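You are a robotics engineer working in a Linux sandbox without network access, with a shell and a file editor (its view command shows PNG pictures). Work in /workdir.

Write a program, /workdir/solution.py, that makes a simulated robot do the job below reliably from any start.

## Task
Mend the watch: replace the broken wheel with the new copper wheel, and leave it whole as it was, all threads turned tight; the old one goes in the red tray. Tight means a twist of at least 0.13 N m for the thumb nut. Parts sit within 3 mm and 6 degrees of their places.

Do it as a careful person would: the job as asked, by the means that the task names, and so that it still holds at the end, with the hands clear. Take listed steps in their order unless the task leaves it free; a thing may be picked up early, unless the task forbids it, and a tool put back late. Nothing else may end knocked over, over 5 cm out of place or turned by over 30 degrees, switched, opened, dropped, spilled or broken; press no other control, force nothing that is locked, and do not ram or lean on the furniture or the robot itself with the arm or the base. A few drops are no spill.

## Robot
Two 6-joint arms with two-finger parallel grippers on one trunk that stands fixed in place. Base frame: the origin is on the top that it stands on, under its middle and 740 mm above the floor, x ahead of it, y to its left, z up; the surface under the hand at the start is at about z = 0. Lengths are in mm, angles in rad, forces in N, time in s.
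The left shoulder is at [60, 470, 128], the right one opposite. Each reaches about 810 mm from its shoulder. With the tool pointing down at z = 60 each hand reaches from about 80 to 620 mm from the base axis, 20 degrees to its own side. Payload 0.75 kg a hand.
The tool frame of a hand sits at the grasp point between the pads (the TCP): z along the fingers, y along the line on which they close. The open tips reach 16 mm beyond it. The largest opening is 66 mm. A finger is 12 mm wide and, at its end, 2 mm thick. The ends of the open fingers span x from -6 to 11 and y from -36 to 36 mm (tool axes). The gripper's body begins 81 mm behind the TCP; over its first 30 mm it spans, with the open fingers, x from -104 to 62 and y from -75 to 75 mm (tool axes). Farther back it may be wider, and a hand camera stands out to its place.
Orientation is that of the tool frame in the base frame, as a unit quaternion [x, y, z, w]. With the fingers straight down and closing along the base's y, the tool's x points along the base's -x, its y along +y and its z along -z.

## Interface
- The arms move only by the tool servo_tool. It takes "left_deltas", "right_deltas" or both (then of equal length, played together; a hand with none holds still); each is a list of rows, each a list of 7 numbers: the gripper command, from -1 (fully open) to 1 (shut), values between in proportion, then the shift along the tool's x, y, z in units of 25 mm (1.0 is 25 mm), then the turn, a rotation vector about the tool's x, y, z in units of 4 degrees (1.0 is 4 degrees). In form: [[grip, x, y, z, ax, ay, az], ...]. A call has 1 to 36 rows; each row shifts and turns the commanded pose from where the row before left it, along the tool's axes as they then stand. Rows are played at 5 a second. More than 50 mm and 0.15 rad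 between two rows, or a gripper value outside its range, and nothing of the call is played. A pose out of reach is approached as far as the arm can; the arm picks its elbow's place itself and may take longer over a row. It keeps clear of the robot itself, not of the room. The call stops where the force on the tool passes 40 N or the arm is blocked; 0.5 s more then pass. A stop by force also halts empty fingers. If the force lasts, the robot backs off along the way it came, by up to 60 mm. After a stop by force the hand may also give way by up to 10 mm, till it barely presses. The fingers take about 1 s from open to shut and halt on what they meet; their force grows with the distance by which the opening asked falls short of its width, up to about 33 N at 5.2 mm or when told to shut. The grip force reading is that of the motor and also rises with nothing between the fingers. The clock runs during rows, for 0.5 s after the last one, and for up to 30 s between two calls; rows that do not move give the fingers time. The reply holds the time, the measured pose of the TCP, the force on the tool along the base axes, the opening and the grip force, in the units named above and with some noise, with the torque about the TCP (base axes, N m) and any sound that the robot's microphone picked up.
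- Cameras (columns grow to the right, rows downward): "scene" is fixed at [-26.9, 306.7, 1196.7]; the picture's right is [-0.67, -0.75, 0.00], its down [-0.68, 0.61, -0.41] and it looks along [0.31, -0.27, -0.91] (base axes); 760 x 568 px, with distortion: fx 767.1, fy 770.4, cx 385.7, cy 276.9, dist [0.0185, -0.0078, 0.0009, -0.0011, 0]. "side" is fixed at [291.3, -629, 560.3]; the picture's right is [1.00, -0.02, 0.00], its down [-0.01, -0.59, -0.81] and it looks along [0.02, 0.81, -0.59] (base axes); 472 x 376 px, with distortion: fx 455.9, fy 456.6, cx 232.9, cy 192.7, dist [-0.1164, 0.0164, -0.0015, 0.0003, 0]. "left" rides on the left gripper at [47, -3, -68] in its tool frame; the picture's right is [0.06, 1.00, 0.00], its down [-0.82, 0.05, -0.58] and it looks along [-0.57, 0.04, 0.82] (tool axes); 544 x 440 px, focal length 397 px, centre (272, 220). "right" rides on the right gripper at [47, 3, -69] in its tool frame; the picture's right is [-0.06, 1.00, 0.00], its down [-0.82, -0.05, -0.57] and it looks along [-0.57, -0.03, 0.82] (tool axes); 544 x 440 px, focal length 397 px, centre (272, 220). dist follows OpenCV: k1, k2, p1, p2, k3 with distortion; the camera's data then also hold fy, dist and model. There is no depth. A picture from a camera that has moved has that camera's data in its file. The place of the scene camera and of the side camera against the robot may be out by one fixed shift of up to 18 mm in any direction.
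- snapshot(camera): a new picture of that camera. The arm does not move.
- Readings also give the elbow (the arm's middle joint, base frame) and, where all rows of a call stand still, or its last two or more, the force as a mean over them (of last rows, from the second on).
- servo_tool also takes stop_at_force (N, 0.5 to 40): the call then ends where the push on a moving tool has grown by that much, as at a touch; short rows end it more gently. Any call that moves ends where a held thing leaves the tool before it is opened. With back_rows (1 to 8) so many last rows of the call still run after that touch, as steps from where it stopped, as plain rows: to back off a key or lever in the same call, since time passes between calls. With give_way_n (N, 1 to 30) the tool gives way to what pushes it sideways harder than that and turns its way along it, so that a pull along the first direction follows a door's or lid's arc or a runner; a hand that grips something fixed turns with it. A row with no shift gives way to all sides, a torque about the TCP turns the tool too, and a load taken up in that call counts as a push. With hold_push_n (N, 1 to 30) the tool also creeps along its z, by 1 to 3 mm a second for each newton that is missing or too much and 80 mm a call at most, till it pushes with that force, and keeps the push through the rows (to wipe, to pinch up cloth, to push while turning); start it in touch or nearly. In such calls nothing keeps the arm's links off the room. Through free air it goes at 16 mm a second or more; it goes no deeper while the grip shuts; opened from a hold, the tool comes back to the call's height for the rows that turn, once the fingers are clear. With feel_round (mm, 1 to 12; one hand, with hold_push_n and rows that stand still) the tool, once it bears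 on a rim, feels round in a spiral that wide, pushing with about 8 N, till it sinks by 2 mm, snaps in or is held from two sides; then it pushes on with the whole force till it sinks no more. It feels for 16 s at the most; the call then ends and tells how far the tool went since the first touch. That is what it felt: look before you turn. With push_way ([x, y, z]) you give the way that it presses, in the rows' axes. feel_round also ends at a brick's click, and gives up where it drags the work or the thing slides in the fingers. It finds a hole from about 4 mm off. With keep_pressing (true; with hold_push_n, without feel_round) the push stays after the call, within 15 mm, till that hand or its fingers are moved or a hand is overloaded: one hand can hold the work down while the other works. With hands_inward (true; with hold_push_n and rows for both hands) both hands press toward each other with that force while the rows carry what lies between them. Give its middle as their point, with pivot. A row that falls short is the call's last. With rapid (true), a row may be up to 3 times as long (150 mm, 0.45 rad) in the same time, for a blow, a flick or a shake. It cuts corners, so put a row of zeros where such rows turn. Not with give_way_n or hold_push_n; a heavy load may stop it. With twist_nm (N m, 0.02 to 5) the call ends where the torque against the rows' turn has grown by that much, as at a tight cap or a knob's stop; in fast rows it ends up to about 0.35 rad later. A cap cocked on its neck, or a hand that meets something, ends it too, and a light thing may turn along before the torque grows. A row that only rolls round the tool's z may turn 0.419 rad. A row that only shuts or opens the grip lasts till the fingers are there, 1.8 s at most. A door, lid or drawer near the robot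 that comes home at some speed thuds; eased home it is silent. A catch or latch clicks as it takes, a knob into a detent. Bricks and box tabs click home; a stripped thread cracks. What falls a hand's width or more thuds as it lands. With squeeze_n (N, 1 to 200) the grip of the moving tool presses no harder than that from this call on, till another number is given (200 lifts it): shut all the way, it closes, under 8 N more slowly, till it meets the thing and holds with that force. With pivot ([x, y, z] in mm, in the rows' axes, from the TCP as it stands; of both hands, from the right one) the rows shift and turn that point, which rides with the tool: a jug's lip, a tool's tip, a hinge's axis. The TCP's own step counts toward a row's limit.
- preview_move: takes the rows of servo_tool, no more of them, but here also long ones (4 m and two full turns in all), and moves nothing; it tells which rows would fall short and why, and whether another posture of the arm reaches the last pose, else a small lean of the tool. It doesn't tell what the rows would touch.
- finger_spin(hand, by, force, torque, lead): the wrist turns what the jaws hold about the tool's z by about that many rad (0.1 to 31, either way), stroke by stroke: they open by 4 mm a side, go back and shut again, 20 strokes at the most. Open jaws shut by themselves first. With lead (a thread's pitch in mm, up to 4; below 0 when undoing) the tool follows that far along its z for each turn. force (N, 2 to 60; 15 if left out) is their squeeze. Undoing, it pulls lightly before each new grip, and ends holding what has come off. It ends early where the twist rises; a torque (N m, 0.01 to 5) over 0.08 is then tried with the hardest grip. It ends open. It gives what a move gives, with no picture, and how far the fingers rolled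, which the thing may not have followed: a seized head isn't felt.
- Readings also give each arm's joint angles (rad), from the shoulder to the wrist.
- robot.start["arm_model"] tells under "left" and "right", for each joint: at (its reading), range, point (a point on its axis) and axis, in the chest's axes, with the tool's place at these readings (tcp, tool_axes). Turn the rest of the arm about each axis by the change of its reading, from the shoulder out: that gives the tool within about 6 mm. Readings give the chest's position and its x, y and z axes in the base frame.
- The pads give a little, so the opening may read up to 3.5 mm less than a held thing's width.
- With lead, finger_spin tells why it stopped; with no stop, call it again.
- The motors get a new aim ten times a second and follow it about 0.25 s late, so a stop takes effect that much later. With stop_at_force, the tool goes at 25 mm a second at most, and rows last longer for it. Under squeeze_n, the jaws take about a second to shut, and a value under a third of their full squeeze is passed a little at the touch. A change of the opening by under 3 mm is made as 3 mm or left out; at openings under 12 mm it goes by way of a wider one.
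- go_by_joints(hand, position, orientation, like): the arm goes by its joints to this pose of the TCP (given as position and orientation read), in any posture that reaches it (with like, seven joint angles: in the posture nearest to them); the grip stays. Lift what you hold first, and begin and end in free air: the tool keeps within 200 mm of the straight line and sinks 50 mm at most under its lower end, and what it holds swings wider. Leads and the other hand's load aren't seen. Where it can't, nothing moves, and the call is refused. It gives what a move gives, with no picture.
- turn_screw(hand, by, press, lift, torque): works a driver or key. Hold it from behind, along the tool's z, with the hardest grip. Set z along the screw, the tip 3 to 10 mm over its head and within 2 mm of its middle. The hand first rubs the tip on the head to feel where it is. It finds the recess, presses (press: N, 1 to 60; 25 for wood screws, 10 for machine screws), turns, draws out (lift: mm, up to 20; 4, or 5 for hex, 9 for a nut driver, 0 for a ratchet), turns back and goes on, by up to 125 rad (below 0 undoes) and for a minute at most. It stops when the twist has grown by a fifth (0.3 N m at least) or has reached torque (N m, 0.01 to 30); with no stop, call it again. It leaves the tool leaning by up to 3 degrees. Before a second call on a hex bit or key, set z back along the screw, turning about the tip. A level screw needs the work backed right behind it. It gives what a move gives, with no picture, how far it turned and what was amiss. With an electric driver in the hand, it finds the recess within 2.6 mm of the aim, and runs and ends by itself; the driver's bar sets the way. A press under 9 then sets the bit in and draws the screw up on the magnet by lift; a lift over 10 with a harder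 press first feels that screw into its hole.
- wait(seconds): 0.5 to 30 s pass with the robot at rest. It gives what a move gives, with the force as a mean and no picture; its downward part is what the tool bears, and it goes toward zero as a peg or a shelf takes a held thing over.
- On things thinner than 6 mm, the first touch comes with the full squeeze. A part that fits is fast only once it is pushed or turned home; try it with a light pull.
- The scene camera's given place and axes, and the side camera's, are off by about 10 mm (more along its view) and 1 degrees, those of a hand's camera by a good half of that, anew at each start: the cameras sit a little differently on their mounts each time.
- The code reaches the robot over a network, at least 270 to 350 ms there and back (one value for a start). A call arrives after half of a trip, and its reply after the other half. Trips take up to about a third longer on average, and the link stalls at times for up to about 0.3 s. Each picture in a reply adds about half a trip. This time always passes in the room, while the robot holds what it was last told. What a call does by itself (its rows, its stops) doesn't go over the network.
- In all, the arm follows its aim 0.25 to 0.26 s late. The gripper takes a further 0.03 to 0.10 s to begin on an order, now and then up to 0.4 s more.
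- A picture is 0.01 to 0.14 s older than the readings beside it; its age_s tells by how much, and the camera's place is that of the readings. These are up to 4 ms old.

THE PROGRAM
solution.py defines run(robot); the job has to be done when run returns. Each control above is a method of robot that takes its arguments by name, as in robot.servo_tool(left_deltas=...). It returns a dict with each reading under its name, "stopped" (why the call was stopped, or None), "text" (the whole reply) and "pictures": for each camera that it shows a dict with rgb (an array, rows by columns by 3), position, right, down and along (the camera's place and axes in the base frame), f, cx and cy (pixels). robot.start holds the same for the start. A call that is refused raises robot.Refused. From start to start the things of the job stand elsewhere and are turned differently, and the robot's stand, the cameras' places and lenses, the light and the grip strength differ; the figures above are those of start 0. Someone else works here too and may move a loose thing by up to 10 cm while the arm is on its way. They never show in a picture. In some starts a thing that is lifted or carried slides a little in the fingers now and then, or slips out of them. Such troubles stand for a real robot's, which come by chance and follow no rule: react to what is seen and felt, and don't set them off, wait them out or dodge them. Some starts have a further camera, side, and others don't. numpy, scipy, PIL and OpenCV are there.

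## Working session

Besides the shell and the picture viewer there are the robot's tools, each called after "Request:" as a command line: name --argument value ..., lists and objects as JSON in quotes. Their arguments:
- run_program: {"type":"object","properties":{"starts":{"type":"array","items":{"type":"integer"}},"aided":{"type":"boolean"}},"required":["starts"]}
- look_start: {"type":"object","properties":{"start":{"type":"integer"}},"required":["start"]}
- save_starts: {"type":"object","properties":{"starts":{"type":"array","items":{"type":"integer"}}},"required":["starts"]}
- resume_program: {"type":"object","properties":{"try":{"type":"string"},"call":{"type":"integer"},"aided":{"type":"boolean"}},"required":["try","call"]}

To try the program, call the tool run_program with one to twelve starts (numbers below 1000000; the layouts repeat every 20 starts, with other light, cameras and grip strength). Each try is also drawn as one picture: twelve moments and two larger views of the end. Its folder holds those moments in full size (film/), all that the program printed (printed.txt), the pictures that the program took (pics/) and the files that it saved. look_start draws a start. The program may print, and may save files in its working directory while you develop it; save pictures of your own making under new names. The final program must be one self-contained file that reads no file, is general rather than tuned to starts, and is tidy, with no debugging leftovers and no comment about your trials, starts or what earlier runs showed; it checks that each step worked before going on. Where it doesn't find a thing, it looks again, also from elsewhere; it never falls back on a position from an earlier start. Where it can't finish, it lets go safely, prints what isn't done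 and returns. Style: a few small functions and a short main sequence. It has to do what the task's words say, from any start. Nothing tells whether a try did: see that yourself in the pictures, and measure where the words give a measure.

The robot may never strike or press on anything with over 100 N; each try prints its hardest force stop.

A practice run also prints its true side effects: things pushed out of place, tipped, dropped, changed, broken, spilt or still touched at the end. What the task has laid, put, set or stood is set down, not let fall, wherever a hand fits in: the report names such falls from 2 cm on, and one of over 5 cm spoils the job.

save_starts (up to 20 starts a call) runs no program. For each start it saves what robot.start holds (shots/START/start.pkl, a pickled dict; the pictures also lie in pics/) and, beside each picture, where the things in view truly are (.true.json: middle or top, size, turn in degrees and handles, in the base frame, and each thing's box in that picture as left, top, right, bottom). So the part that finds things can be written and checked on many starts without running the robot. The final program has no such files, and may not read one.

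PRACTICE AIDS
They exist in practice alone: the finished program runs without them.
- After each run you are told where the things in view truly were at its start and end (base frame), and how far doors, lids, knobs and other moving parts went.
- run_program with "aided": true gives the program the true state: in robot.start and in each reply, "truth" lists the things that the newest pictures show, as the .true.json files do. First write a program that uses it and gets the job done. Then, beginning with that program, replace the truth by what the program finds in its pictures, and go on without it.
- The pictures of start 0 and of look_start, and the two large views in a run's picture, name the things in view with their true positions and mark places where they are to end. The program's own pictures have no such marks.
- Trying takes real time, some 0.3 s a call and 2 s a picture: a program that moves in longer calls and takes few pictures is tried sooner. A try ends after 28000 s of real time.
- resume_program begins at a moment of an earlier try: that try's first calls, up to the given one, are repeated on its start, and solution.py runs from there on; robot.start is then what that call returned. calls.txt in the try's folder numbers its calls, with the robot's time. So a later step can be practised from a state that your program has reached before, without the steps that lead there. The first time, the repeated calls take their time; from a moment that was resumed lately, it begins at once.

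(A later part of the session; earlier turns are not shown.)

Request:
run_program --starts '[0,1,2,3,4,5,6,7,8,9]' --aided true

```text
start 0: the program ran to its end; ended at 1364 s after 571 calls; force stops 1, the hardest at 49 N; side effects: watch case was pushed out of place; picture: runs/017_start0/film.png
truly, at the start (base frame, mm): brass centre wheel middle [318.0, 60.0, 27.0], turned -90.0 degrees; copper wheel middle [145.0, -134.0, 9.0], turned -156.0 degrees; small steel wheel middle [298.0, 25.0, 21.0], turned 71.0 degrees; dial ring middle [318.0, 60.0, 36.0], turned -90.0 degrees; short hour hand middle [309.0, 44.0, 46.0], turned 150.0 degrees; long minute hand middle [343.0, 60.0, 56.0], turned -90.0 degrees; thumb nut middle [354.0, -2.0, 45.0], turned -90.0 degrees; thumb nut middle [354.0, 122.0, 45.0], turned -90.0 degrees; thumb nut middle [246.0, 60.0, 45.0], turned -90.0 degrees; centre cap middle [318.0, 60.0, 68.0], turned -90.0 degrees; broken wheel middle [307.0, 103.0, 21.0], turned -66.0 degrees; watch scrap top [321.0, -151.0, 4.0], turned 2.0 degrees; watch case middle [358.0, 60.0, 38.0], turned -90.0 degrees; red tray middle [321.0, -151.0, 10.0], turned 2.0 degrees; leaflet middle [621.0, 91.0, 133.0], turned -87.0 degrees; green plug middle [407.0, 518.0, 6.0], turned -90.0 degrees
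truly, at the end (base frame, mm): brass centre wheel middle [340.0, 57.0, 39.0], turned -89.0 degrees; copper wheel middle [328.0, 99.0, 32.0], turned 132.0 degrees; small steel wheel middle [322.0, 22.0, 31.0], turned 75.0 degrees; dial ring middle [339.0, 57.0, 49.0], turned -89.0 degrees; short hour hand middle [162.0, 135.0, 5.0], turned -120.0 degrees; long minute hand middle [159.0, -13.0, 5.0], turned -89.0 degrees; thumb nut middle [238.0, -97.0, 5.0], turned -163.0 degrees; thumb nut middle [371.0, 120.0, 63.0], turned 47.0 degrees; thumb nut middle [108.0, 211.0, 5.0], turned -15.0 degrees; centre cap middle [216.0, 215.0, 6.0], turned -90.0 degrees; broken wheel middle [322.0, -149.0, 13.0], turned 15.0 degrees; watch scrap top [322.0, -150.0, 4.0], turned 3.0 degrees; green lead middle [286.0, 540.0, 2.0]; green plug middle [407.0, 518.0, 6.0], turned -90.0 degrees; green plug middle [407.0, 562.0, 6.0], turned -90.0 degrees; green plug middle [407.0, 603.0, 6.0], turned -90.0 degrees
the broken wheel does not come free; trying again
the broken wheel does not come free; trying again
the copper wheel slipped out of the fingers; trying again
the thumb nut slipped out of the fingers; trying again
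the thumb nut is not to be seen; trying again
the left arm was stopped: stopped in row 8 (left hand): the force on the tool passed its limit at 49 N (the readings are from after the stop); the commanded pose is now the measured one; trying again
a part lies out of reach
Not done: tighten thumb nut; put on thumb nut; tighten thumb nut; put on thumb nut; tighten thumb nut; put on hour hand; put on minute hand; put on cap

start 1: the program ran to its end; ended at 1459 s after 608 calls; force stops 0; side effects: none; picture: runs/017_start1/film.png
truly, at the start (base frame, mm): brass centre wheel middle [318.0, -40.0, 27.0], turned -90.0 degrees; copper wheel middle [295.0, -345.0, 9.0], turned -26.0 degrees; small steel wheel middle [298.0, -75.0, 21.0], turned 71.0 degrees; dial ring middle [318.0, -40.0, 36.0], turned -90.0 degrees; short hour hand middle [309.0, -56.0, 46.0], turned 150.0 degrees; long minute hand middle [343.0, -40.0, 56.0], turned -90.0 degrees; thumb nut middle [354.0, -102.0, 45.0], turned -90.0 degrees; thumb nut middle [354.0, 22.0, 45.0], turned -90.0 degrees; thumb nut middle [246.0, -40.0, 45.0], turned -90.0 degrees; centre cap middle [318.0, -40.0, 68.0], turned -90.0 degrees; broken wheel middle [307.0, 3.0, 21.0], turned -66.0 degrees; watch scrap top [342.0, -245.0, 4.0], turned 4.0 degrees; watch case middle [358.0, -40.0, 38.0], turned -90.0 degrees; red tray middle [342.0, -245.0, 10.0], turned 4.0 degrees; leaflet middle [615.0, -65.0, 133.0], turned -88.0 degrees; green plug middle [407.0, 418.0, 6.0], turned -90.0 degrees
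truly, at the end (base frame, mm): brass centre wheel middle [319.0, -39.0, 27.0], turned -91.0 degrees; copper wheel middle [308.0, 3.0, 21.0], turned -103.0 degrees; small steel wheel middle [298.0, -74.0, 21.0], turned 70.0 degrees; dial ring middle [319.0, -40.0, 36.0], turned -91.0 degrees; short hour hand middle [243.0, -218.0, 5.0], turned -120.0 degrees; long minute hand middle [157.0, -74.0, 5.0], turned -90.0 degrees; thumb nut middle [252.0, -284.0, 5.0], turned 165.0 degrees; thumb nut middle [355.0, 23.0, 45.0], turned 36.0 degrees; thumb nut middle [251.0, -40.0, 51.0], turned 59.0 degrees; centre cap middle [162.0, 65.0, 6.0], turned -90.0 degrees; broken wheel middle [342.0, -243.0, 13.0], turned 9.0 degrees; watch scrap top [343.0, -244.0, 4.0], turned 5.0 degrees; green lead middle [286.0, 440.0, 2.0]; green lead middle [286.0, 525.0, 2.0]; green plug middle [407.0, 462.0, 6.0], turned -90.0 degrees; green plug middle [407.0, 503.0, 6.0], turned -90.0 degrees
the thumb nut does not come free; trying again
the dial does not come free; trying again
the thumb nut does not sit in its place; trying again
the thumb nut does not sit in its place; trying again
the thumb nut does not sit in its place; trying again
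the thumb nut does not sit in its place
Not done: put on thumb nut; tighten thumb nut; put on thumb nut; tighten thumb nut; put on hour hand; put on minute hand; put on cap

start 2: the program ran to its end; ended at 1306 s after 545 calls; force stops 0; side effects: none; picture: runs/017_start2/film.png
truly, at the start (base frame, mm): brass centre wheel middle [368.0, 10.0, 27.0], turned -90.0 degrees; copper wheel middle [278.0, -196.0, 9.0], turned 112.0 degrees; small steel wheel middle [348.0, -25.0, 21.0], turned 71.0 degrees; dial ring middle [368.0, 10.0, 36.0], turned -90.0 degrees; short hour hand middle [359.0, -6.0, 46.0], turned 150.0 degrees; long minute hand middle [393.0, 10.0, 56.0], turned -90.0 degrees; thumb nut middle [404.0, -52.0, 45.0], turned -90.0 degrees; thumb nut middle [404.0, 73.0, 45.0], turned -90.0 degrees; thumb nut middle [296.0, 10.0, 45.0], turned -90.0 degrees; centre cap middle [368.0, 10.0, 68.0], turned -90.0 degrees; broken wheel middle [357.0, 53.0, 21.0], turned -66.0 degrees; watch scrap top [437.0, -167.0, 4.0], turned 30.0 degrees; red tray middle [437.0, -167.0, 10.0], turned 30.0 degrees; watch case middle [408.0, 10.0, 38.0], turned -90.0 degrees; leaflet middle [656.0, -17.0, 133.0], turned -89.0 degrees; green plug middle [457.0, 468.0, 6.0], turned -90.0 degrees
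truly, at the end (base frame, mm): brass centre wheel middle [368.0, 10.0, 27.0], turned -90.0 degrees; copper wheel middle [357.0, 53.0, 21.0], turned 42.0 degrees; small steel wheel middle [348.0, -24.0, 21.0], turned 71.0 degrees; dial ring middle [369.0, 10.0, 36.0], turned -90.0 degrees; short hour hand middle [214.0, 119.0, 5.0], turned -119.0 degrees; long minute hand middle [210.0, -28.0, 5.0], turned -93.0 degrees; thumb nut middle [336.0, -145.0, 5.0], turned -107.0 degrees; thumb nut middle [405.0, 73.0, 45.0], turned 25.0 degrees; thumb nut middle [152.0, 52.0, 5.0], turned -91.0 degrees; centre cap middle [266.0, 164.0, 6.0], turned -89.0 degrees; broken wheel middle [438.0, -165.0, 13.0], turned 19.0 degrees; watch scrap top [440.0, -165.0, 4.0], turned 30.0 degrees; green lead middle [336.0, 490.0, 2.0]; green plug middle [457.0, 468.0, 6.0], turned -90.0 degrees; red tray middle [440.0, -165.0, 10.0], turned 30.0 degrees
the minute hand does not come free; trying again
the thumb nut does not come free; trying again
the thumb nut does not come free; trying again
the dial does not come free; trying again
the thumb nut slipped out of the fingers; trying again
a part lies out of reach; trying again
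a part lies out of reach; trying again
a part lies out of reach
Not done: tighten thumb nut; put on thumb nut; tighten thumb nut; put on thumb nut; tighten thumb nut; put on hour hand; put on minute hand; put on cap

start 3: the program ran to its end; ended at 558 s after 221 calls; force stops 0; side effects: none; picture: runs/017_start3/film.png
truly, at the start (base frame, mm): brass centre wheel middle [318.0, -40.0, 27.0], turned -90.0 degrees; copper wheel middle [292.0, -183.0, 9.0], turned -106.0 degrees; small steel wheel middle [298.0, -75.0, 21.0], turned 71.0 degrees; dial ring middle [318.0, -40.0, 36.0], turned -90.0 degrees; short hour hand middle [309.0, -56.0, 46.0], turned 150.0 degrees; long minute hand middle [343.0, -40.0, 56.0], turned -90.0 degrees; thumb nut middle [354.0, -102.0, 45.0], turned -90.0 degrees; thumb nut middle [354.0, 22.0, 45.0], turned -90.0 degrees; thumb nut middle [246.0, -40.0, 45.0], turned -90.0 degrees; centre cap middle [318.0, -40.0, 68.0], turned -90.0 degrees; broken wheel middle [307.0, 3.0, 21.0], turned -66.0 degrees; watch scrap top [243.0, -328.0, 4.0], turned -168.0 degrees; watch case middle [358.0, -40.0, 38.0], turned -90.0 degrees; red tray middle [243.0, -328.0, 10.0], turned -168.0 degrees; leaflet middle [625.0, -24.0, 133.0], turned -87.0 degrees; green lead middle [286.0, 440.0, 2.0]
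truly, at the end (base frame, mm): brass centre wheel middle [317.0, -40.0, 27.0], turned -90.0 degrees; copper wheel middle [292.0, -183.0, 9.0], turned -106.0 degrees; small steel wheel middle [297.0, -74.0, 21.0], turned 72.0 degrees; dial ring middle [317.0, -39.0, 36.0], turned -90.0 degrees; short hour hand middle [378.0, -221.0, 5.0], turned -120.0 degrees; long minute hand middle [159.0, -79.0, 5.0], turned -89.0 degrees; thumb nut middle [355.0, -288.0, 5.0], turned -107.0 degrees; thumb nut middle [221.0, 117.0, 5.0], turned -6.0 degrees; thumb nut middle [161.0, 63.0, 5.0], turned -123.0 degrees; centre cap middle [236.0, -193.0, 6.0], turned -90.0 degrees; broken wheel middle [305.0, 3.0, 21.0], turned -66.0 degrees; watch scrap top [243.0, -328.0, 4.0], turned -168.0 degrees; green lead middle [286.0, 440.0, 2.0]; green lead middle [286.0, 525.0, 2.0]; blue lead middle [286.0, 610.0, 2.0]; red tray middle [243.0, -328.0, 10.0], turned -168.0 degrees
the dial does not come free; trying again
the watch is not where it was; trying again
the watch is not where it was; trying again
the watch is not where it was
Not done: take off dial; discard broken wheel; put on copper wheel; put on dial; put on thumb nut; tighten thumb nut; put on thumb nut; tighten thumb nut; put on thumb nut; tighten thumb nut; put on hour hand; put on minute hand; put on cap

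start 4: the program ran to its end; ended at 1302 s after 534 calls; force stops 0; side effects: none; picture: runs/017_start4/film.png
truly, at the start (base frame, mm): brass centre wheel middle [368.0, 60.0, 27.0], turned -90.0 degrees; copper wheel middle [270.0, -157.0, 9.0], turned -91.0 degrees; small steel wheel middle [348.0, 25.0, 21.0], turned 71.0 degrees; dial ring middle [368.0, 60.0, 36.0], turned -90.0 degrees; short hour hand middle [359.0, 44.0, 46.0], turned 150.0 degrees; long minute hand middle [393.0, 60.0, 56.0], turned -90.0 degrees; thumb nut middle [404.0, -2.0, 45.0], turned -90.0 degrees; thumb nut middle [404.0, 123.0, 45.0], turned -90.0 degrees; thumb nut middle [296.0, 60.0, 45.0], turned -90.0 degrees; centre cap middle [368.0, 60.0, 68.0], turned -90.0 degrees; broken wheel middle [357.0, 103.0, 21.0], turned -66.0 degrees; watch scrap top [404.0, -121.0, 4.0], turned 68.0 degrees; red tray middle [404.0, -121.0, 10.0], turned 68.0 degrees; watch case middle [408.0, 60.0, 38.0], turned -90.0 degrees; leaflet middle [670.0, 55.0, 133.0], turned -93.0 degrees
truly, at the end (base frame, mm): brass centre wheel middle [367.0, 60.0, 27.0], turned -90.0 degrees; copper wheel middle [356.0, 103.0, 21.0], turned -175.0 degrees; small steel wheel middle [347.0, 26.0, 21.0], turned 71.0 degrees; dial ring middle [368.0, 60.0, 36.0], turned -90.0 degrees; short hour hand middle [213.0, -33.0, 5.0], turned -122.0 degrees; long minute hand middle [208.0, 139.0, 5.0], turned -90.0 degrees; thumb nut middle [304.0, -97.0, 5.0], turned -108.0 degrees; thumb nut middle [403.0, 123.0, 45.0], turned 39.0 degrees; thumb nut middle [152.0, 59.0, 5.0], turned -70.0 degrees; centre cap middle [264.0, 217.0, 6.0], turned -91.0 degrees; broken wheel middle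 [405.0, -119.0, 13.0], turned 10.0 degrees; watch scrap top [405.0, -120.0, 4.0], turned 69.0 degrees; red tray middle [405.0, -120.0, 10.0], turned 69.0 degrees
the minute hand does not come free; trying again
the hour hand does not come free; trying again
the dial does not come free; trying again
the thumb nut slipped out of the fingers; trying again
a part lies out of reach; trying again
a part lies out of reach; trying again
a part lies out of reach
Not done: tighten thumb nut; put on thumb nut; tighten thumb nut; put on thumb nut; tighten thumb nut; put on hour hand; put on minute hand; put on cap

start 5: the program ran to its end; ended at 227 s after 118 calls; force stops 0; side effects: none; picture: runs/017_start5/film.png
truly, at the start (base frame, mm): brass centre wheel middle [318.0, 60.0, 27.0], turned -90.0 degrees; copper wheel middle [175.0, -114.0, 9.0], turned -162.0 degrees; small steel wheel middle [298.0, 25.0, 21.0], turned 71.0 degrees; dial ring middle [318.0, 60.0, 36.0], turned -90.0 degrees; short hour hand middle [309.0, 44.0, 46.0], turned 150.0 degrees; long minute hand middle [343.0, 60.0, 56.0], turned -90.0 degrees; thumb nut middle [354.0, -2.0, 45.0], turned -90.0 degrees; thumb nut middle [354.0, 122.0, 45.0], turned -90.0 degrees; thumb nut middle [246.0, 60.0, 45.0], turned -90.0 degrees; centre cap middle [318.0, 60.0, 68.0], turned -90.0 degrees; broken wheel middle [307.0, 103.0, 21.0], turned -66.0 degrees; watch scrap top [378.0, -240.0, 4.0], turned -90.0 degrees; red tray middle [378.0, -240.0, 10.0], turned -90.0 degrees; watch case middle [358.0, 60.0, 38.0], turned -90.0 degrees; leaflet middle [624.0, -31.0, 133.0], turned -87.0 degrees
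truly, at the end (base frame, mm): brass centre wheel middle [318.0, 60.0, 27.0], turned -90.0 degrees; copper wheel middle [175.0, -114.0, 9.0], turned -162.0 degrees; small steel wheel middle [298.0, 25.0, 21.0], turned 71.0 degrees; dial ring middle [318.0, 60.0, 36.0], turned -90.0 degrees; short hour hand middle [309.0, 44.0, 46.0], turned 150.0 degrees; long minute hand middle [343.0, 60.0, 56.0], turned -90.0 degrees; thumb nut middle [354.0, -2.0, 45.0], turned -90.0 degrees; thumb nut middle [354.0, 122.0, 45.0], turned -90.0 degrees; thumb nut middle [246.0, 60.0, 45.0], turned -90.0 degrees; centre cap middle [318.0, 60.0, 68.0], turned -90.0 degrees; broken wheel middle [307.0, 103.0, 21.0], turned -66.0 degrees; watch scrap top [378.0, -240.0, 4.0], turned -90.0 degrees; green plug middle [407.0, 518.0, 6.0], turned -90.0 degrees; red tray middle [378.0, -240.0, 10.0], turned -90.0 degrees
there is no room on the table for the thumb nut; trying again
the watch is not to be seen; trying again
the watch is not to be seen; trying again
the watch is not to be seen
Not done: prepare; take off cap; take off minute hand; take off hour hand; take off thumb nut; take off thumb nut; take off thumb nut; take off dial; discard broken wheel; put on copper wheel; put on dial; put on thumb nut; tighten thumb nut; put on thumb nut; tighten thumb nut; put on thumb nut; tighten thumb nut; put on hour hand; put on minute hand; put on cap

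start 6: the program ran to its end; ended at 603 s after 246 calls; force stops 0; side effects: none; picture: runs/017_start6/film.png
truly, at the start (base frame, mm): brass centre wheel middle [368.0, 60.0, 27.0], turned -90.0 degrees; copper wheel middle [331.0, -104.0, 9.0], turned -159.0 degrees; small steel wheel middle [348.0, 25.0, 21.0], turned 71.0 degrees; dial ring middle [368.0, 60.0, 36.0], turned -90.0 degrees; short hour hand middle [359.0, 44.0, 46.0], turned 150.0 degrees; long minute hand middle [393.0, 60.0, 56.0], turned -90.0 degrees; thumb nut middle [404.0, -2.0, 45.0], turned -90.0 degrees; thumb nut middle [404.0, 122.0, 45.0], turned -90.0 degrees; thumb nut middle [296.0, 60.0, 45.0], turned -90.0 degrees; centre cap middle [368.0, 60.0, 68.0], turned -90.0 degrees; broken wheel middle [357.0, 103.0, 21.0], turned -66.0 degrees; watch scrap top [455.0, -103.0, 4.0], turned 171.0 degrees; watch case middle [408.0, 60.0, 38.0], turned -90.0 degrees; red tray middle [455.0, -103.0, 10.0], turned 171.0 degrees; leaflet middle [654.0, 1.0, 133.0], turned -89.0 degrees; green lead middle [336.0, 540.0, 2.0]
truly, at the end (base frame, mm): brass centre wheel middle [367.0, 60.0, 27.0], turned -90.0 degrees; copper wheel middle [331.0, -104.0, 9.0], turned -159.0 degrees; small steel wheel middle [347.0, 25.0, 21.0], turned 71.0 degrees; dial ring middle [366.0, 60.0, 36.0], turned -91.0 degrees; short hour hand middle [211.0, -33.0, 5.0], turned -118.0 degrees; long minute hand middle [211.0, 135.0, 5.0], turned -91.0 degrees; thumb nut middle [403.0, -3.0, 48.0], turned 178.0 degrees; thumb nut middle [225.0, 221.0, 5.0], turned -19.0 degrees; thumb nut middle [151.0, 55.0, 5.0], turned -7.0 degrees; centre cap middle [268.0, 215.0, 6.0],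 turned -90.0 degrees; broken wheel middle [356.0, 103.0, 21.0], turned -66.0 degrees; watch scrap top [455.0, -103.0, 4.0], turned 171.0 degrees; green lead middle [336.0, 540.0, 2.0]; green lead middle [336.0, 625.0, 2.0]; green plug middle [457.0, 518.0, 6.0], turned -90.0 degrees; green plug middle [457.0, 562.0, 6.0], turned -90.0 degrees
the cap does not come free; trying again
the hour hand does not come free; trying again
the fingers missed the thumb nut; trying again
Not done: take off thumb nut; take off dial; discard broken wheel; put on copper wheel; put on dial; put on thumb nut; tighten thumb nut; put on thumb nut; tighten thumb nut; put on thumb nut; tighten thumb nut; put on hour hand; put on minute hand; put on cap

start 7: the program ran to its end; ended at 1584 s after 695 calls; force stops 0; side effects: none; picture: runs/017_start7/film.png
truly, at the start (base frame, mm): brass centre wheel middle [318.0, 60.0, 27.0], turned -90.0 degrees; copper wheel middle [171.0, -212.0, 9.0], turned 27.0 degrees; small steel wheel middle [298.0, 25.0, 21.0], turned 71.0 degrees; dial ring middle [318.0, 60.0, 36.0], turned -90.0 degrees; short hour hand middle [309.0, 44.0, 46.0], turned 150.0 degrees; long minute hand middle [343.0, 60.0, 56.0], turned -90.0 degrees; thumb nut middle [354.0, -2.0, 45.0], turned -90.0 degrees; thumb nut middle [354.0, 122.0, 45.0], turned -90.0 degrees; thumb nut middle [246.0, 60.0, 45.0], turned -90.0 degrees; centre cap middle [318.0, 60.0, 68.0], turned -90.0 degrees; broken wheel middle [307.0, 103.0, 21.0], turned -66.0 degrees; watch scrap top [281.0, -163.0, 4.0], turned -133.0 degrees; red tray middle [281.0, -163.0, 10.0], turned -133.0 degrees; watch case middle [358.0, 60.0, 38.0], turned -90.0 degrees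; leaflet middle [607.0, 108.0, 133.0], turned -88.0 degrees; green plug middle [407.0, 518.0, 6.0], turned -90.0 degrees
truly, at the end (base frame, mm): brass centre wheel middle [319.0, 60.0, 27.0], turned -90.0 degrees; copper wheel middle [308.0, 103.0, 21.0], turned -49.0 degrees; small steel wheel middle [299.0, 25.0, 21.0], turned 71.0 degrees; dial ring middle [319.0, 61.0, 36.0], turned -91.0 degrees; short hour hand middle [163.0, 134.0, 5.0], turned -119.0 degrees; long minute hand middle [158.0, -34.0, 5.0], turned -90.0 degrees; thumb nut middle [373.0, 421.0, 5.0], turned -3.0 degrees; thumb nut middle [356.0, 122.0, 45.0], turned 8.0 degrees; thumb nut middle [324.0, 405.0, 5.0], turned -14.0 degrees; centre cap middle [215.0, 214.0, 6.0], turned -90.0 degrees; broken wheel middle [284.0, -160.0, 13.0], turned 12.0 degrees; watch scrap top [281.0, -163.0, 4.0], turned -133.0 degrees; green lead middle [286.0, 540.0, 2.0]; green plug middle [407.0, 518.0, 6.0], turned -90.0 degrees; green plug middle [407.0, 562.0, 6.0], turned -90.0 degrees; green plug middle [407.0, 603.0, 6.0], turned -90.0 degrees
the thumb nut does not come free; trying again
the dial does not come free; trying again
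the broken wheel does not come free; trying again
the copper wheel does not go on; trying again
the thumb nut slipped out of the fingers; trying again
the thumb nut is not to be seen; trying again
the thumb nut is not to be seen; trying again
the thumb nut is not to be seen
Not done: tighten thumb nut; put on thumb nut; tighten thumb nut; put on thumb nut; tighten thumb nut; put on hour hand; put on minute hand; put on cap

start 8: the program ran to its end; ended at 577 s after 233 calls; force stops 0; side effects: none; picture: runs/017_start8/film.png
truly, at the start (base frame, mm): brass centre wheel middle [368.0, 10.0, 27.0], turned -90.0 degrees; copper wheel middle [385.0, -121.0, 9.0], turned 9.0 degrees; small steel wheel middle [348.0, -25.0, 21.0], turned 71.0 degrees; dial ring middle [368.0, 10.0, 36.0], turned -90.0 degrees; short hour hand middle [359.0, -6.0, 46.0], turned 150.0 degrees; long minute hand middle [393.0, 10.0, 56.0], turned -90.0 degrees; thumb nut middle [404.0, -52.0, 45.0], turned -90.0 degrees; thumb nut middle [404.0, 72.0, 45.0], turned -90.0 degrees; thumb nut middle [296.0, 10.0, 45.0], turned -90.0 degrees; centre cap middle [368.0, 10.0, 68.0], turned -90.0 degrees; broken wheel middle [357.0, 53.0, 21.0], turned -66.0 degrees; watch scrap top [340.0, -261.0, 4.0], turned -173.0 degrees; watch case middle [408.0, 10.0, 38.0], turned -90.0 degrees; red tray middle [340.0, -261.0, 10.0], turned -173.0 degrees; leaflet middle [675.0, 92.0, 133.0], turned -87.0 degrees; green plug middle [457.0, 468.0, 6.0], turned -90.0 degrees
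truly, at the end (base frame, mm): brass centre wheel middle [368.0, 9.0, 27.0], turned -90.0 degrees; copper wheel middle [385.0, -121.0, 9.0], turned 9.0 degrees; small steel wheel middle [348.0, -26.0, 21.0], turned 72.0 degrees; dial ring middle [368.0, 9.0, 36.0], turned -90.0 degrees; short hour hand middle [211.0, 120.0, 5.0], turned -121.0 degrees; long minute hand middle [209.0, -31.0, 5.0], turned -92.0 degrees; thumb nut middle [404.0, -53.0, 51.0], turned 106.0 degrees; thumb nut middle [245.0, 205.0, 5.0], turned -12.0 degrees; thumb nut middle [151.0, 49.0, 5.0], turned 0.0 degrees; centre cap middle [265.0, 166.0, 6.0], turned -91.0 degrees; broken wheel middle [356.0, 52.0, 21.0], turned -66.0 degrees; watch scrap top [340.0, -261.0, 4.0], turned -173.0 degrees; green lead middle [336.0, 490.0, 2.0]; green lead middle [336.0, 575.0, 2.0]; green plug middle [457.0, 468.0, 6.0], turned -90.0 degrees; green plug middle [457.0, 512.0, 6.0], turned -90.0 degrees
the thumb nut does not come free; trying again
the right arm was stopped: stopped in row 7 (right hand): the held thing left the tool; the commanded pose is now the measured one; trying again
a part lies out of reach; trying again
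a part lies out of reach; trying again
a part lies out of reach
Not done: take off thumb nut; take off dial; discard broken wheel; put on copper wheel; put on dial; put on thumb nut; tighten thumb nut; put on thumb nut; tighten thumb nut; put on thumb nut; tighten thumb nut; put on hour hand; put on minute hand; put on cap

start 9: the program ran to its end; ended at 703 s after 268 calls; force stops 0; side effects: none; picture: runs/017_start9/film.png
truly, at the start (base frame, mm): brass centre wheel middle [318.0, -40.0, 27.0], turned -90.0 degrees; copper wheel middle [167.0, -148.0, 9.0], turned -21.0 degrees; small steel wheel middle [298.0, -75.0, 21.0], turned 71.0 degrees; dial ring middle [318.0, -40.0, 36.0], turned -90.0 degrees; short hour hand middle [309.0, -56.0, 46.0], turned 150.0 degrees; long minute hand middle [343.0, -40.0, 56.0], turned -90.0 degrees; thumb nut middle [354.0, -102.0, 45.0], turned -90.0 degrees; thumb nut middle [354.0, 22.0, 45.0], turned -90.0 degrees; thumb nut middle [246.0, -40.0, 45.0], turned -90.0 degrees; centre cap middle [318.0, -40.0, 68.0], turned -90.0 degrees; broken wheel middle [307.0, 3.0, 21.0], turned -66.0 degrees; watch scrap top [322.0, -250.0, 4.0], turned 95.0 degrees; watch case middle [358.0, -40.0, 38.0], turned -90.0 degrees; red tray middle [322.0, -250.0, 10.0], turned 95.0 degrees; leaflet middle [611.0, -71.0, 133.0], turned -93.0 degrees; green plug middle [407.0, 418.0, 6.0], turned -90.0 degrees
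truly, at the end (base frame, mm): brass centre wheel middle [317.0, -40.0, 27.0], turned -90.0 degrees; copper wheel middle [167.0, -148.0, 9.0], turned -21.0 degrees; small steel wheel middle [297.0, -74.0, 21.0], turned 71.0 degrees; dial ring middle [316.0, -39.0, 36.0], turned -90.0 degrees; short hour hand middle [220.0, -225.0, 5.0], turned -120.0 degrees; long minute hand middle [142.0, -74.0, 5.0], turned -90.0 degrees; thumb nut middle [356.0, -343.0, 5.0], turned -107.0 degrees; thumb nut middle [214.0, 116.0, 5.0], turned 1.0 degrees; thumb nut middle [116.0, 45.0, 5.0], turned 92.0 degrees; centre cap middle [161.0, 65.0, 6.0], turned -90.0 degrees; broken wheel middle [306.0, 3.0, 21.0], turned -66.0 degrees; watch scrap top [322.0, -250.0, 4.0], turned 95.0 degrees; green lead middle [286.0, 440.0, 2.0]; green lead middle [286.0, 525.0, 2.0]; green plug middle [407.0, 418.0, 6.0], turned -90.0 degrees; green plug middle [407.0, 547.0, 6.0], turned -90.0 degrees
a thumb nut does not come off; trying again
the dial does not come free; trying again
the watch is not where it was; trying again
the watch is not where it was; trying again
the watch is not where it was
Not done: take off dial; discard broken wheel; put on copper wheel; put on dial; put on thumb nut; tighten thumb nut; put on thumb nut; tighten thumb nut; put on thumb nut; tighten thumb nut; put on hour hand; put on minute hand; put on cap
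```

```bash
cd /workdir; cat > dev/tr.sh <<'EOF'
#!/bin/bash
# tr.sh RUNDIR PATTERN BEFORE [AFTER] [MAX]
grep -m ${5:-1} -B $3 -A ${4:-0} -- "$2" runs/$1/out.txt | sed 's/  */ /g; s/\[ /[/g; s/; the commanded pose is now the measured one//; s/stopped in row/STOP/; s/ (\(left\|right\) hand)//' | cut -c1-170
EOF
chmod +x dev/tr.sh; for s in 0 1 2 4 7; do echo "-- $s"; dev/tr.sh 017_start$s "TROUBLE.*come free" 2 0 3; done
```

```text
-- 0
 #259 l t685 set_fingers<grasp [-10.2 39.2 19.9] y-75 l0.2 c [2. 0. 9.] F [1. -2. 0.] Tz -0.01 o 12.6 
 #260 l t689 glide<lift [-11.3 40.6 37.8] y-75 l0.3 c [3. -1. 13.] F [-0. 1. -2.] Tz 0.01 o 12.6 
 !! TROUBLE the broken wheel does not come free
--
 #285 r t740 set_fingers<grasp [-154.4 4.4 8.6] y-1 l0.4 c [1. 4. 12.] F [-0. -6. 0.] Tz 0.01 o 12.5 
 #286 r t743 glide<lift [-154.5 4.1 13.5] y-1 l0.7 c [1. 3. 17.] F [1. 4. -2.] Tz 0.03 o 12.5 
 !! TROUBLE the broken wheel does not come free
-- 1
 #218 r t592 glide<lift [35.8 -64.3 54.1] y-144 l1.4 c [1. 2. 13.] F [4. 5. -0.] Tz -0.02 o 19.5 
 #219 r t595 glide<lift [33.9 -66. 57.2] y-144 l2.2 c [2. 3. 15.] F [0. 0. -2.] Tz -0.02 o 19.5 
 !! TROUBLE the thumb nut does not come free
--
 #256 l t679 set_fingers<grasp [2.8 63.3 34. ] y-0 l0.0 c [2. -3. 11.] F [1. -1. 0.] Tz 0.01 o 44.6 
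 #257 l t682 glide<lift [2.9 63.6 51.5] y-0 l0.7 c [2. -3. 16.] F [5. -8. -1.] Tz 0.04 o 44.6 
 !! TROUBLE the dial does not come free
-- 2
 #54 l t118 set_fingers<grasp [2.1 0.1 53.6] y-0 l0.1 c [2. -2. 16.] F [-2. 4. 1.] Tz -0.01 o 17.9 
 #55 l t121 glide<lift [2. 0.5 71.6] y0 l0.4 c [1. -2. 20.] F [10. -15. 2.] Tz -0.03 o 17.9 
 !! TROUBLE the minute hand does not come free
--
 #193 l t502 glide<lift [-73.2 -0.6 54.8] y107 l0.7 c [1. -3. 12.] F [-1. 3. -0.] Tz 0.0 o 19.8 
 #194 l t506 glide<lift [-74.4 0.6 57. ] y107 l1.0 c [1. -5. 16.] F [1. -3. -2.] Tz 0.0 o 19.8 
 !! TROUBLE the thumb nut does not come free
--
 #253 r t655 glide<lift [37.1 -60.8 54.2] y-144 l0.3 c [1. 2. 12.] F [1. 2. 1.] Tz -0.01 o 19.4 
 #254 r t658 glide<lift [36.3 -62.3 58. ] y-145 l0.3 c [3. 4. 16.] F [4. 4. -1.] Tz -0.03 o 19.4 
 !! TROUBLE the thumb nut does not come free
-- 4
 #52 l t112 set_fingers<grasp [2.3 0.2 53.5] y-0 l0.1 c [2. -3. 10.] F [-0. 1. 0.] Tz -0.01 o 18.0 
 #53 l t116 glide<lift [1.4 0.9 69.8] y-0 l0.9 c [2. -3. 15.] F [4. -4. -1.] Tz 0.01 o 18.0 
 !! TROUBLE the minute hand does not come free
--
 #89 l t191 set_fingers<grasp [0.2 -3.1 44.2] y-90 l0.2 c [1. -2. 8.] F [1. -1. 2.] Tz -0.01 o 16.4 
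 #90 l t195 glide<lift [-0. -3.3 69.7] y-90 l0.4 c [2. -2. 14.] F [8. -10. 0.] Tz 0.0 o 16.4 
 !! TROUBLE the hour hand does not come free
--
 #276 l t727 set_fingers<grasp [1.8 63.1 34.1] y0 l0.2 c [3. -2. 9.] F [-0. 1. -0.] Tz 0.12 o 44.5 
 #277 l t731 glide<lift [1.2 63.5 52.3] y0 l0.8 c [3. -2. 14.] F [2. -3. -2.] Tz 0.01 o 44.5 
 !! TROUBLE the dial does not come free
-- 7
 #159 l t404 glide<lift [-72. -1.3 52.8] y100 l0.2 c [1. -1. 10.] F [3. -7. 1.] Tz 0.01 o 19.4 
 #160 l t407 glide<lift [-73.1 -0.3 56.5] y99 l0.7 c [2. -3. 12.] F [1. -1. -3.] Tz -0.02 o 19.4 
 !! TROUBLE the thumb nut does not come free
--
 #240 l t605 set_fingers<grasp [2.3 62.7 34.7] y-0 l0.1 c [2. 1. 8.] F [-1. 1. -1.] Tz 0.03 o 44.7 
 #241 l t608 glide<lift [3. 62.4 53.5] y0 l0.3 c [1. 2. 12.] F [4. -8. -4.] Tz 0.22 o 44.7 
 !! TROUBLE the dial does not come free
--
 #309 r t751 set_fingers<grasp [-153. 10.1 8.8] y-1 l0.2 c [1. 4. 12.] F [1. 4. 0.] Tz 0.0 o 12.5 
 #310 r t754 glide<lift [-153.5 8.6 13.8] y-1 l0.2 c [1. 6. 16.] F [2. 9. -0.] Tz 0.0 o 12.5 
 !! TROUBLE the broken wheel does not come free
```

```bash
cd /workdir; for s in 0 2; do echo "-- $s"; dev/tr.sh 017_start$s "TROUBLE.*nut slipped" 7 3; done;  dev/tr.sh 017_start0 "TROUBLE.*wheel slipped" 7 0
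```

```text
-- 0
 #492 l t1200 regrip<stroke [35.7 62.6 43.5] y121 l0.4 c [3. -0. 10.] F [1. -2. 1.] Tz 0.04 o 33.3 
 #493 l t1206 roll<stroke [35.1 63.2 43.1] y-23 l0.3 c [4. -1. 11.] F [3. -4. 2.] Tz -0.12 o 19.5 STOP 16: the torque grew by the amount asked
 #494 l t1207 tighten<attempt [35.2 63.2 43.1] y-23 l0.3 c [5. -0. 12.] F [4. -8. -6.] Tz -0.05 o 19.5 
 #495 l t1209 roll<regrip [38.4 63.8 47.8] y-47 l1.1 c [2. -1. 8.] F [4. -4. -3.] Tz -0.05 o 33.5 
 #496 l t1210 regrip<tighten [38.7 63.4 48.2] y-47 l1.3 c [0. -1. 4.] F [2. -3. -1.] Tz -0.04 o 33.5 
 #497 l t1212 set_fingers<tighten [37.6 62.1 48.5] y-47 l1.4 c [1. -0. 4.] F [4. -5. 1.] Tz -0.01 o 18.7 
 #498 l t1213 roll<tighten [37.6 61.2 50.1] y-48 l1.7 c [2. 1. 2.] F [-0. -0. -1.] Tz -0.01 o 0.0 STOP 3: the held thing left the tool
 !! TROUBLE the thumb nut slipped out of the fingers
> let_go
 #499 l t1215 set_fingers<let_go [38.2 60.7 50.2] y-48 l1.9 c [-0. 0. -0.] F [1. -2. -1.] Tz 0.0 o 33.0 
 #500 l t1218 glide<let_go [42.9 61.1 81. ] y-49 l3.6 c [0. -0. 2.] F [-1. 2. -1.] Tz 0.0 o 33.0 
-- 2
 #528 l t1271 regrip<stroke [35. 62.2 42.1] y122 l0.3 c [4. -1. 13.] F [-6. 6. -1.] Tz -0.03 o 32.5 
 #529 l t1277 roll<stroke [35.1 62.8 42.4] y-37 l0.1 c [4. -1. 13.] F [-5. 5. 1.] Tz -0.15 o 19.8 STOP 17: the torque grew by the amount asked
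 #530 l t1278 tighten<attempt [35.1 63. 42.5] y-36 l0.1 c [3. -1. 14.] F [5. -7. -6.] Tz -0.09 o 19.8 
 #531 l t1280 roll<regrip [35.1 62.8 47. ] y-45 l0.5 c [3. -1. 10.] F [3. -3. -3.] Tz 0.03 o 32.8 
 #532 l t1280 regrip<tighten [35.3 62.6 47.5] y-45 l0.5 c [3. -1. 7.] F [1. -1. -2.] Tz 0.03 o 32.8 
 #533 l t1282 set_fingers<tighten [35.9 62.2 47.7] y-46 l0.6 c [3. -1. 6.] F [0. 0. 0.] Tz -0.03 o 19.5 
 #534 l t1286 roll<tighten [37. 61.3 49.6] y-62 l1.0 c [2. -0. 5.] F [-2. 3. -1.] Tz 0.0 o 0.0 STOP 12: the held thing left the tool
 !! TROUBLE the thumb nut slipped out of the fingers
> let_go
 #535 l t1288 set_fingers<let_go [36.4 61.9 49.8] y-62 l0.8 c [0. -0. -0.] F [-4. 5. -1.] Tz -0.02 o 33.0 
 #536 l t1291 glide<let_go [36.5 60.1 80.6] y-62 l1.9 c [2. 1. 4.] F [2. -2. -1.] Tz 0.02 o 33.0 
 #339 r t849 glide<settle [-169.3 -190.6 7.9] y-1 l0.1 c [-0. 4. 9.] F [1. -1. -1.] Tz 0.01 o 27.3 
 #340 r t852 glide<settle [-171.5 -190.3 9. ] y-1 l0.2 c [2. 4. 7.] F [0. 1. -3.] Tz -0.01 o 27.3 
 #341 r t853 set_fingers<grasp [-171.5 -190.4 9.1] y-1 l0.2 c [2. 4. 7.] F [0. 0. -0.] Tz -0.02 o 12.1 
 #342 r t856 glide<lift [-171.9 -190.3 18.5] y-1 l0.2 c [2. 4. 8.] F [-0. 1. -1.] Tz 0.02 o 12.1 
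 > set_down right [-156. 12. 0.]
 #343 r t858 go<rise [-172.6 -192.4 44.5] y-1 l0.5 c [2. 5. 14.] F [2. 2. -5.] Tz -0.01 o 12.2 
 #344 r t861 go<travel [-150.5 9.3 53.2] y-1 l0.2 c [-3. 5. 9.] F [-1. -2. 0.] Tz 0.0 o 0.0 STOP 8: the held thing left the tool
 !! TROUBLE the copper wheel slipped out of the fingers
```

```bash
cd /workdir; echo -- 8; dev/tr.sh 017_start8 "TROUBLE the right arm" 12 0 | grep -v 'regrip<'; echo -- 6; dev/tr.sh 017_start6 "TROUBLE the fingers" 9 0| grep -v 'regrip<'; tail -5 runs/017_start6/out.txt | cut -c1-250; echo -- 9;  dev/tr.sh 017_start9 "TROUBLE a thumb" 32 0 | grep -v 'regrip'; echo -- 1; dev/tr.sh 017_start1 "TROUBLE the thumb nut does not sit" 24 0
```

```text
-- 8
 #209 r t524 roll<stroke [35. -63.2 46.9] y-144 l0.3 c [3. 2. 12.] F [-5. -4. 0.] Tz -0.05 o 19.8 
 #210 r t528 roll<regrip [35.2 -62.3 47. ] y-122 l0.1 c [2. 2. 12.] F [5. 6. 1.] Tz 0.0 o 32.8 
 #212 r t534 roll<stroke [35.5 -62.6 48. ] y-144 l0.2 c [3. 2. 12.] F [-0. 0. 0.] Tz -0.02 o 19.6 
 #213 r t538 roll<regrip [35.5 -62.7 47.8] y-122 l0.1 c [3. 2. 13.] F [-3. -4. -2.] Tz 0.03 o 32.4 
 #215 r t544 roll<stroke [36.3 -62.2 49.7] y-145 l0.1 c [2. 2. 12.] F [5. 8. 0.] Tz -0.02 o 19.6 
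 #216 r t547 glide<lift [36.1 -62.8 52.2] y-145 l0.2 c [2. 3. 15.] F [7. 9. 1.] Tz -0.02 o 19.6 
 #217 r t550 glide<unscrew [35.9 -62.4 48.4] y-145 l0.2 c [2. 3. 13.] F [7. 8. 5.] Tz -0.03 o 19.4 
 #218 r t554 roll<regrip [36.4 -62.3 50.3] y-122 l0.1 c [2. 3. 12.] F [0. -2. 0.] Tz 0.05 o 33.4 
 #220 r t558 roll<stroke [26.6 -53.6 50.3] y-15 l0.7 c [11. -6. 12.] F [3. 4. 1.] Tz 0.06 o 0.0 STOP 7: the held thing left the tool
 !! TROUBLE the right arm was stopped: STOP 7: the held thing left the tool
-- 6
 #225 l t551 roll<regrip [37.7 -63.2 52.1] y143 l0.2 c [1. -3. 11.] F [-2. 4. 0.] Tz 0.0 o 33.3 
 #227 l t557 roll<stroke [35.5 -61.5 41.6] y121 l0.6 c [2. -4. 17.] F [-12. 16. -8.] Tz -0.03 o 19.4 
 #228 l t562 roll<regrip [36.3 -62.5 45.8] y143 l0.1 c [1. -3. 13.] F [3. -4. 1.] Tz 0.01 o 33.4 
 #230 l t567 roll<stroke [35.2 -60.8 40.8] y120 l0.7 c [2. -5. 19.] F [-8. 10. -7.] Tz -0.02 o 19.5 
 #231 l t572 roll<regrip [35. -61.4 40.5] y143 l0.5 c [2. -4. 19.] F [0. -1. -1.] Tz -0.02 o 33.5 
 #233 l t578 roll<stroke [35.7 -63.2 51.9] y121 l0.1 c [2. -3. 13.] F [10. -13. 6.] Tz -0.03 o 0.0 
 !! TROUBLE the fingers missed the thumb nut
      find thumb nut True fits 4 best 0.91/91 [ 36.1 -62.   44.4] h-0.0 l0.1 TRUE [ 36. -63.  43.] h-92 tilt0
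    > grasp left thumb nut
      REFUSED servo_tool row 3 steps farther than a row can; nothing moved
#243 l t599 go<rise [ 17.4 -72.9  76.8] y22 l0.1 c [ 3.  6. 34.] F [ 2. -2. -1.] Tz -0.02 o 33.0 left hand out of reach, approached as far as the arm can: row 4 (row 4: the arm is stretched; short by 4.0 mm and 0.052 rad)
#244 l t602 go<use [-219.2  330.2  193.3] y23 l1.5 c [175.  71.  13.] F [ 2. -2.  1.] Tz -0.03 o 33.0 
-- 9
 #145 r t371 roll<stroke [-72.4 -0.4 48.3] y-126 l0.0 c [1. 3. 9.] F [-2. -7. 0.] Tz -0.05 o 19.6 
 #148 r t381 roll<stroke [-72.6 -0.5 49.3] y-126 l0.1 c [2. 3. 10.] F [-1. -2. -0.] Tz 0.04 o 19.9 
 #149 r t384 glide<lift [-72.5 -0.8 50.6] y-127 l0.2 c [1. 3. 13.] F [3. 6. -1.] Tz 0.04 o 19.9 
 #150 r t387 glide<unscrew [-72.5 -1. 49.1] y-127 l0.1 c [1. 3. 10.] F [-1. -2. -0.] Tz -0.02 o 19.9 
 #153 r t397 roll<stroke [-72.9 -0.6 50. ] y-126 l0.2 c [2. 3. 10.] F [0. 0. 0.] Tz 0.01 o 19.9 
 #154 r t400 glide<lift [-73.4 -1. 51.2] y-127 l0.4 c [1. 3. 13.] F [2. 6. -2.] Tz 0.03 o 19.9 
 #155 r t403 glide<unscrew [-72.9 -1.3 49.1] y-127 l0.3 c [1. 3. 11.] F [-1. -2. -2.] Tz 0.02 o 19.6 
 #158 r t413 roll<stroke [-72.4 -0.6 50.5] y-126 l0.2 c [1. 3. 10.] F [2. 4. 1.] Tz -0.02 o 19.3 
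 #159 r t416 glide<lift [-72.9 -1.4 51.6] y-127 l0.4 c [1. 3. 14.] F [2. 4. -3.] Tz 0.0 o 19.3 
 #160 r t419 glide<unscrew [-72.8 -0.9 50.3] y-127 l0.2 c [1. 3. 10.] F [1. 0. 0.] Tz 0.01 o 19.3 
 #163 r t429 roll<stroke [-72.4 -0.4 51.4] y-126 l0.2 c [2. 3. 9.] F [1. 0. 0.] Tz 0.0 o 19.6 
 #164 r t432 glide<lift [-73.5 -1.5 52.5] y-127 l0.5 c [2. 4. 14.] F [0. -1. -3.] Tz -0.01 o 19.6 
 #165 r t435 glide<unscrew [-73.3 -1.5 50.2] y-127 l0.5 c [2. 4. 11.] F [0. 2. -1.] Tz 0.02 o 19.6 
 #168 r t445 roll<stroke [-72.6 -0.5 51.2] y-126 l0.2 c [2. 3. 10.] F [2. 3. 1.] Tz 0.0 o 19.9 
 #169 r t448 glide<lift [-73.4 -2.2 52. ] y-127 l0.7 c [2. 4. 14.] F [1. 0. -2.] Tz 0.02 o 19.9 
 #170 r t451 glide<unscrew [-73.4 -1.5 49.6] y-127 l0.4 c [2. 4. 11.] F [-3. -7. -3.] Tz 0.02 o 19.6 
 #173 r t462 roll<stroke [-72.8 -0.2 52. ] y-126 l0.2 c [2. 3. 9.] F [-0. -1. 1.] Tz 0.03 o 19.9 
 #174 r t465 glide<lift [-73.6 -1.9 53. ] y-127 l0.7 c [2. 4. 14.] F [-0. 0. -2.] Tz 0.01 o 19.9 
 #175 r t468 glide<unscrew [-73. -1.4 50.7] y-127 l0.4 c [1. 4. 11.] F [-2. -4. -2.] Tz 0.05 o 19.9 
 !! TROUBLE a thumb nut does not come off
-- 1
 > gauge right 
 = gauge fits 1 best 0.92/67 held [2. 0.1 5.5 0.1 0.2 -126.6] at [-150.1 -113.8 11.4] h126.5 l0.9
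 > insert right 
 #518 r t1278 go<rise [-148.6 -114.6 93.7] y0 l0.6 c [0. 1. 14.] F [0. 1. -5.] Tz 0.07 o 19.5 
 #519 r t1284 go<travel [-72.2 -1.2 102.4] y-180 l0.4 c [-3. 2. 8.] F [-4. -9. -2.] Tz 0.04 o 19.5 
 #520 r t1286 go<travel [-70.3 1.7 78.6] y-180 l0.5 c [-4. -0. 4.] F [-1. 1. 3.] Tz 0.01 o 19.5 
 #521 r t1289 glide<insert [-73.8 0.4 60.9] y-179 l0.3 c [-1. 1. 12.] F [-2. -6. -2.] Tz -0.01 o 19.5 
 #522 PIC right observe<insert<put_on
 > gauge right 
 = gauge fits 1 best 0.88/64 held [2. 0. 5.7 0.1 0.1 -126.6] at [-71.8 0.4 55.2] h-52.8 l0.2
 sight True fits 4 best 0.86/131 moved [-0.5 -0.2 0.9] [0.1 -0. 1.2]
 > lower right 4.0
 #523 r t1293 glide<lower [-64. -2.3 51.3] y179 l0.4 c [-10. 4. 9.] F [1. -0. 3.] Tz -0.1 o 19.5 
 = lower True 
 > release right
 #524 r t1294 release<put_on [-62.7 -2.6 51.8] y180 l0.4 c [-2. 2. 12.] F [-2. -6. -2.] Tz -0.03 o 19.5 
 #525 r t1295 set_fingers<release [-62.6 -2.5 52. ] y180 l0.5 c [-2. 2. 12.] F [-0. -2. 1.] Tz -0.03 o 33.7 
 #526 r t1299 glide<release [-60.6 -1.4 73.1] y180 l0.3 c [-3. -0. 14.] F [2. 8. 1.] Tz -0.03 o 33.7 
 > check right thumb nut 
 #527 r t1300 go<rise [-59.1 -2.9 91.1] y179 l0.7 c [-3. 1. 20.] F [0. 2. -5.] Tz 0.0 o 33.7 
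 #528 r t1302 go<travel [-71.1 1.2 93.9] y-180 l0.5 c [-5. -1. 17.] F [4. 11. 0.] Tz 0.03 o 33.7 
 #529 r t1303 go<travel [-71.1 1.2 80.6] y180 l0.6 c [-5. -0. 5.] F [0. 3. 2.] Tz 0.01 o 33.7 
 #530 PIC right observe<hover<check
 sight True fits 1 best 0.92/170 moved [-0.3 -0.3 -0.2] [-0.1 0.1 0. ]
 !! TROUBLE the thumb nut does not sit in its place
```

```bash
cd /workdir; grep -l finger_spin dev/old/*.py; for r in runs/0*; do n=$(grep -c finger_spin $r/calls.txt); [ $n -gt 0 ] && echo $r $n; done; grep -h -i "spin\|rolled" runs/0{04,05,06,07,08}_start0/printed.txt | cut -c1-420 | head -12; python3 dev/sheet.py runs/017_start1 522,530 2 0.9
```

```text
dev/old/e6.py
runs/009_start0 1
```

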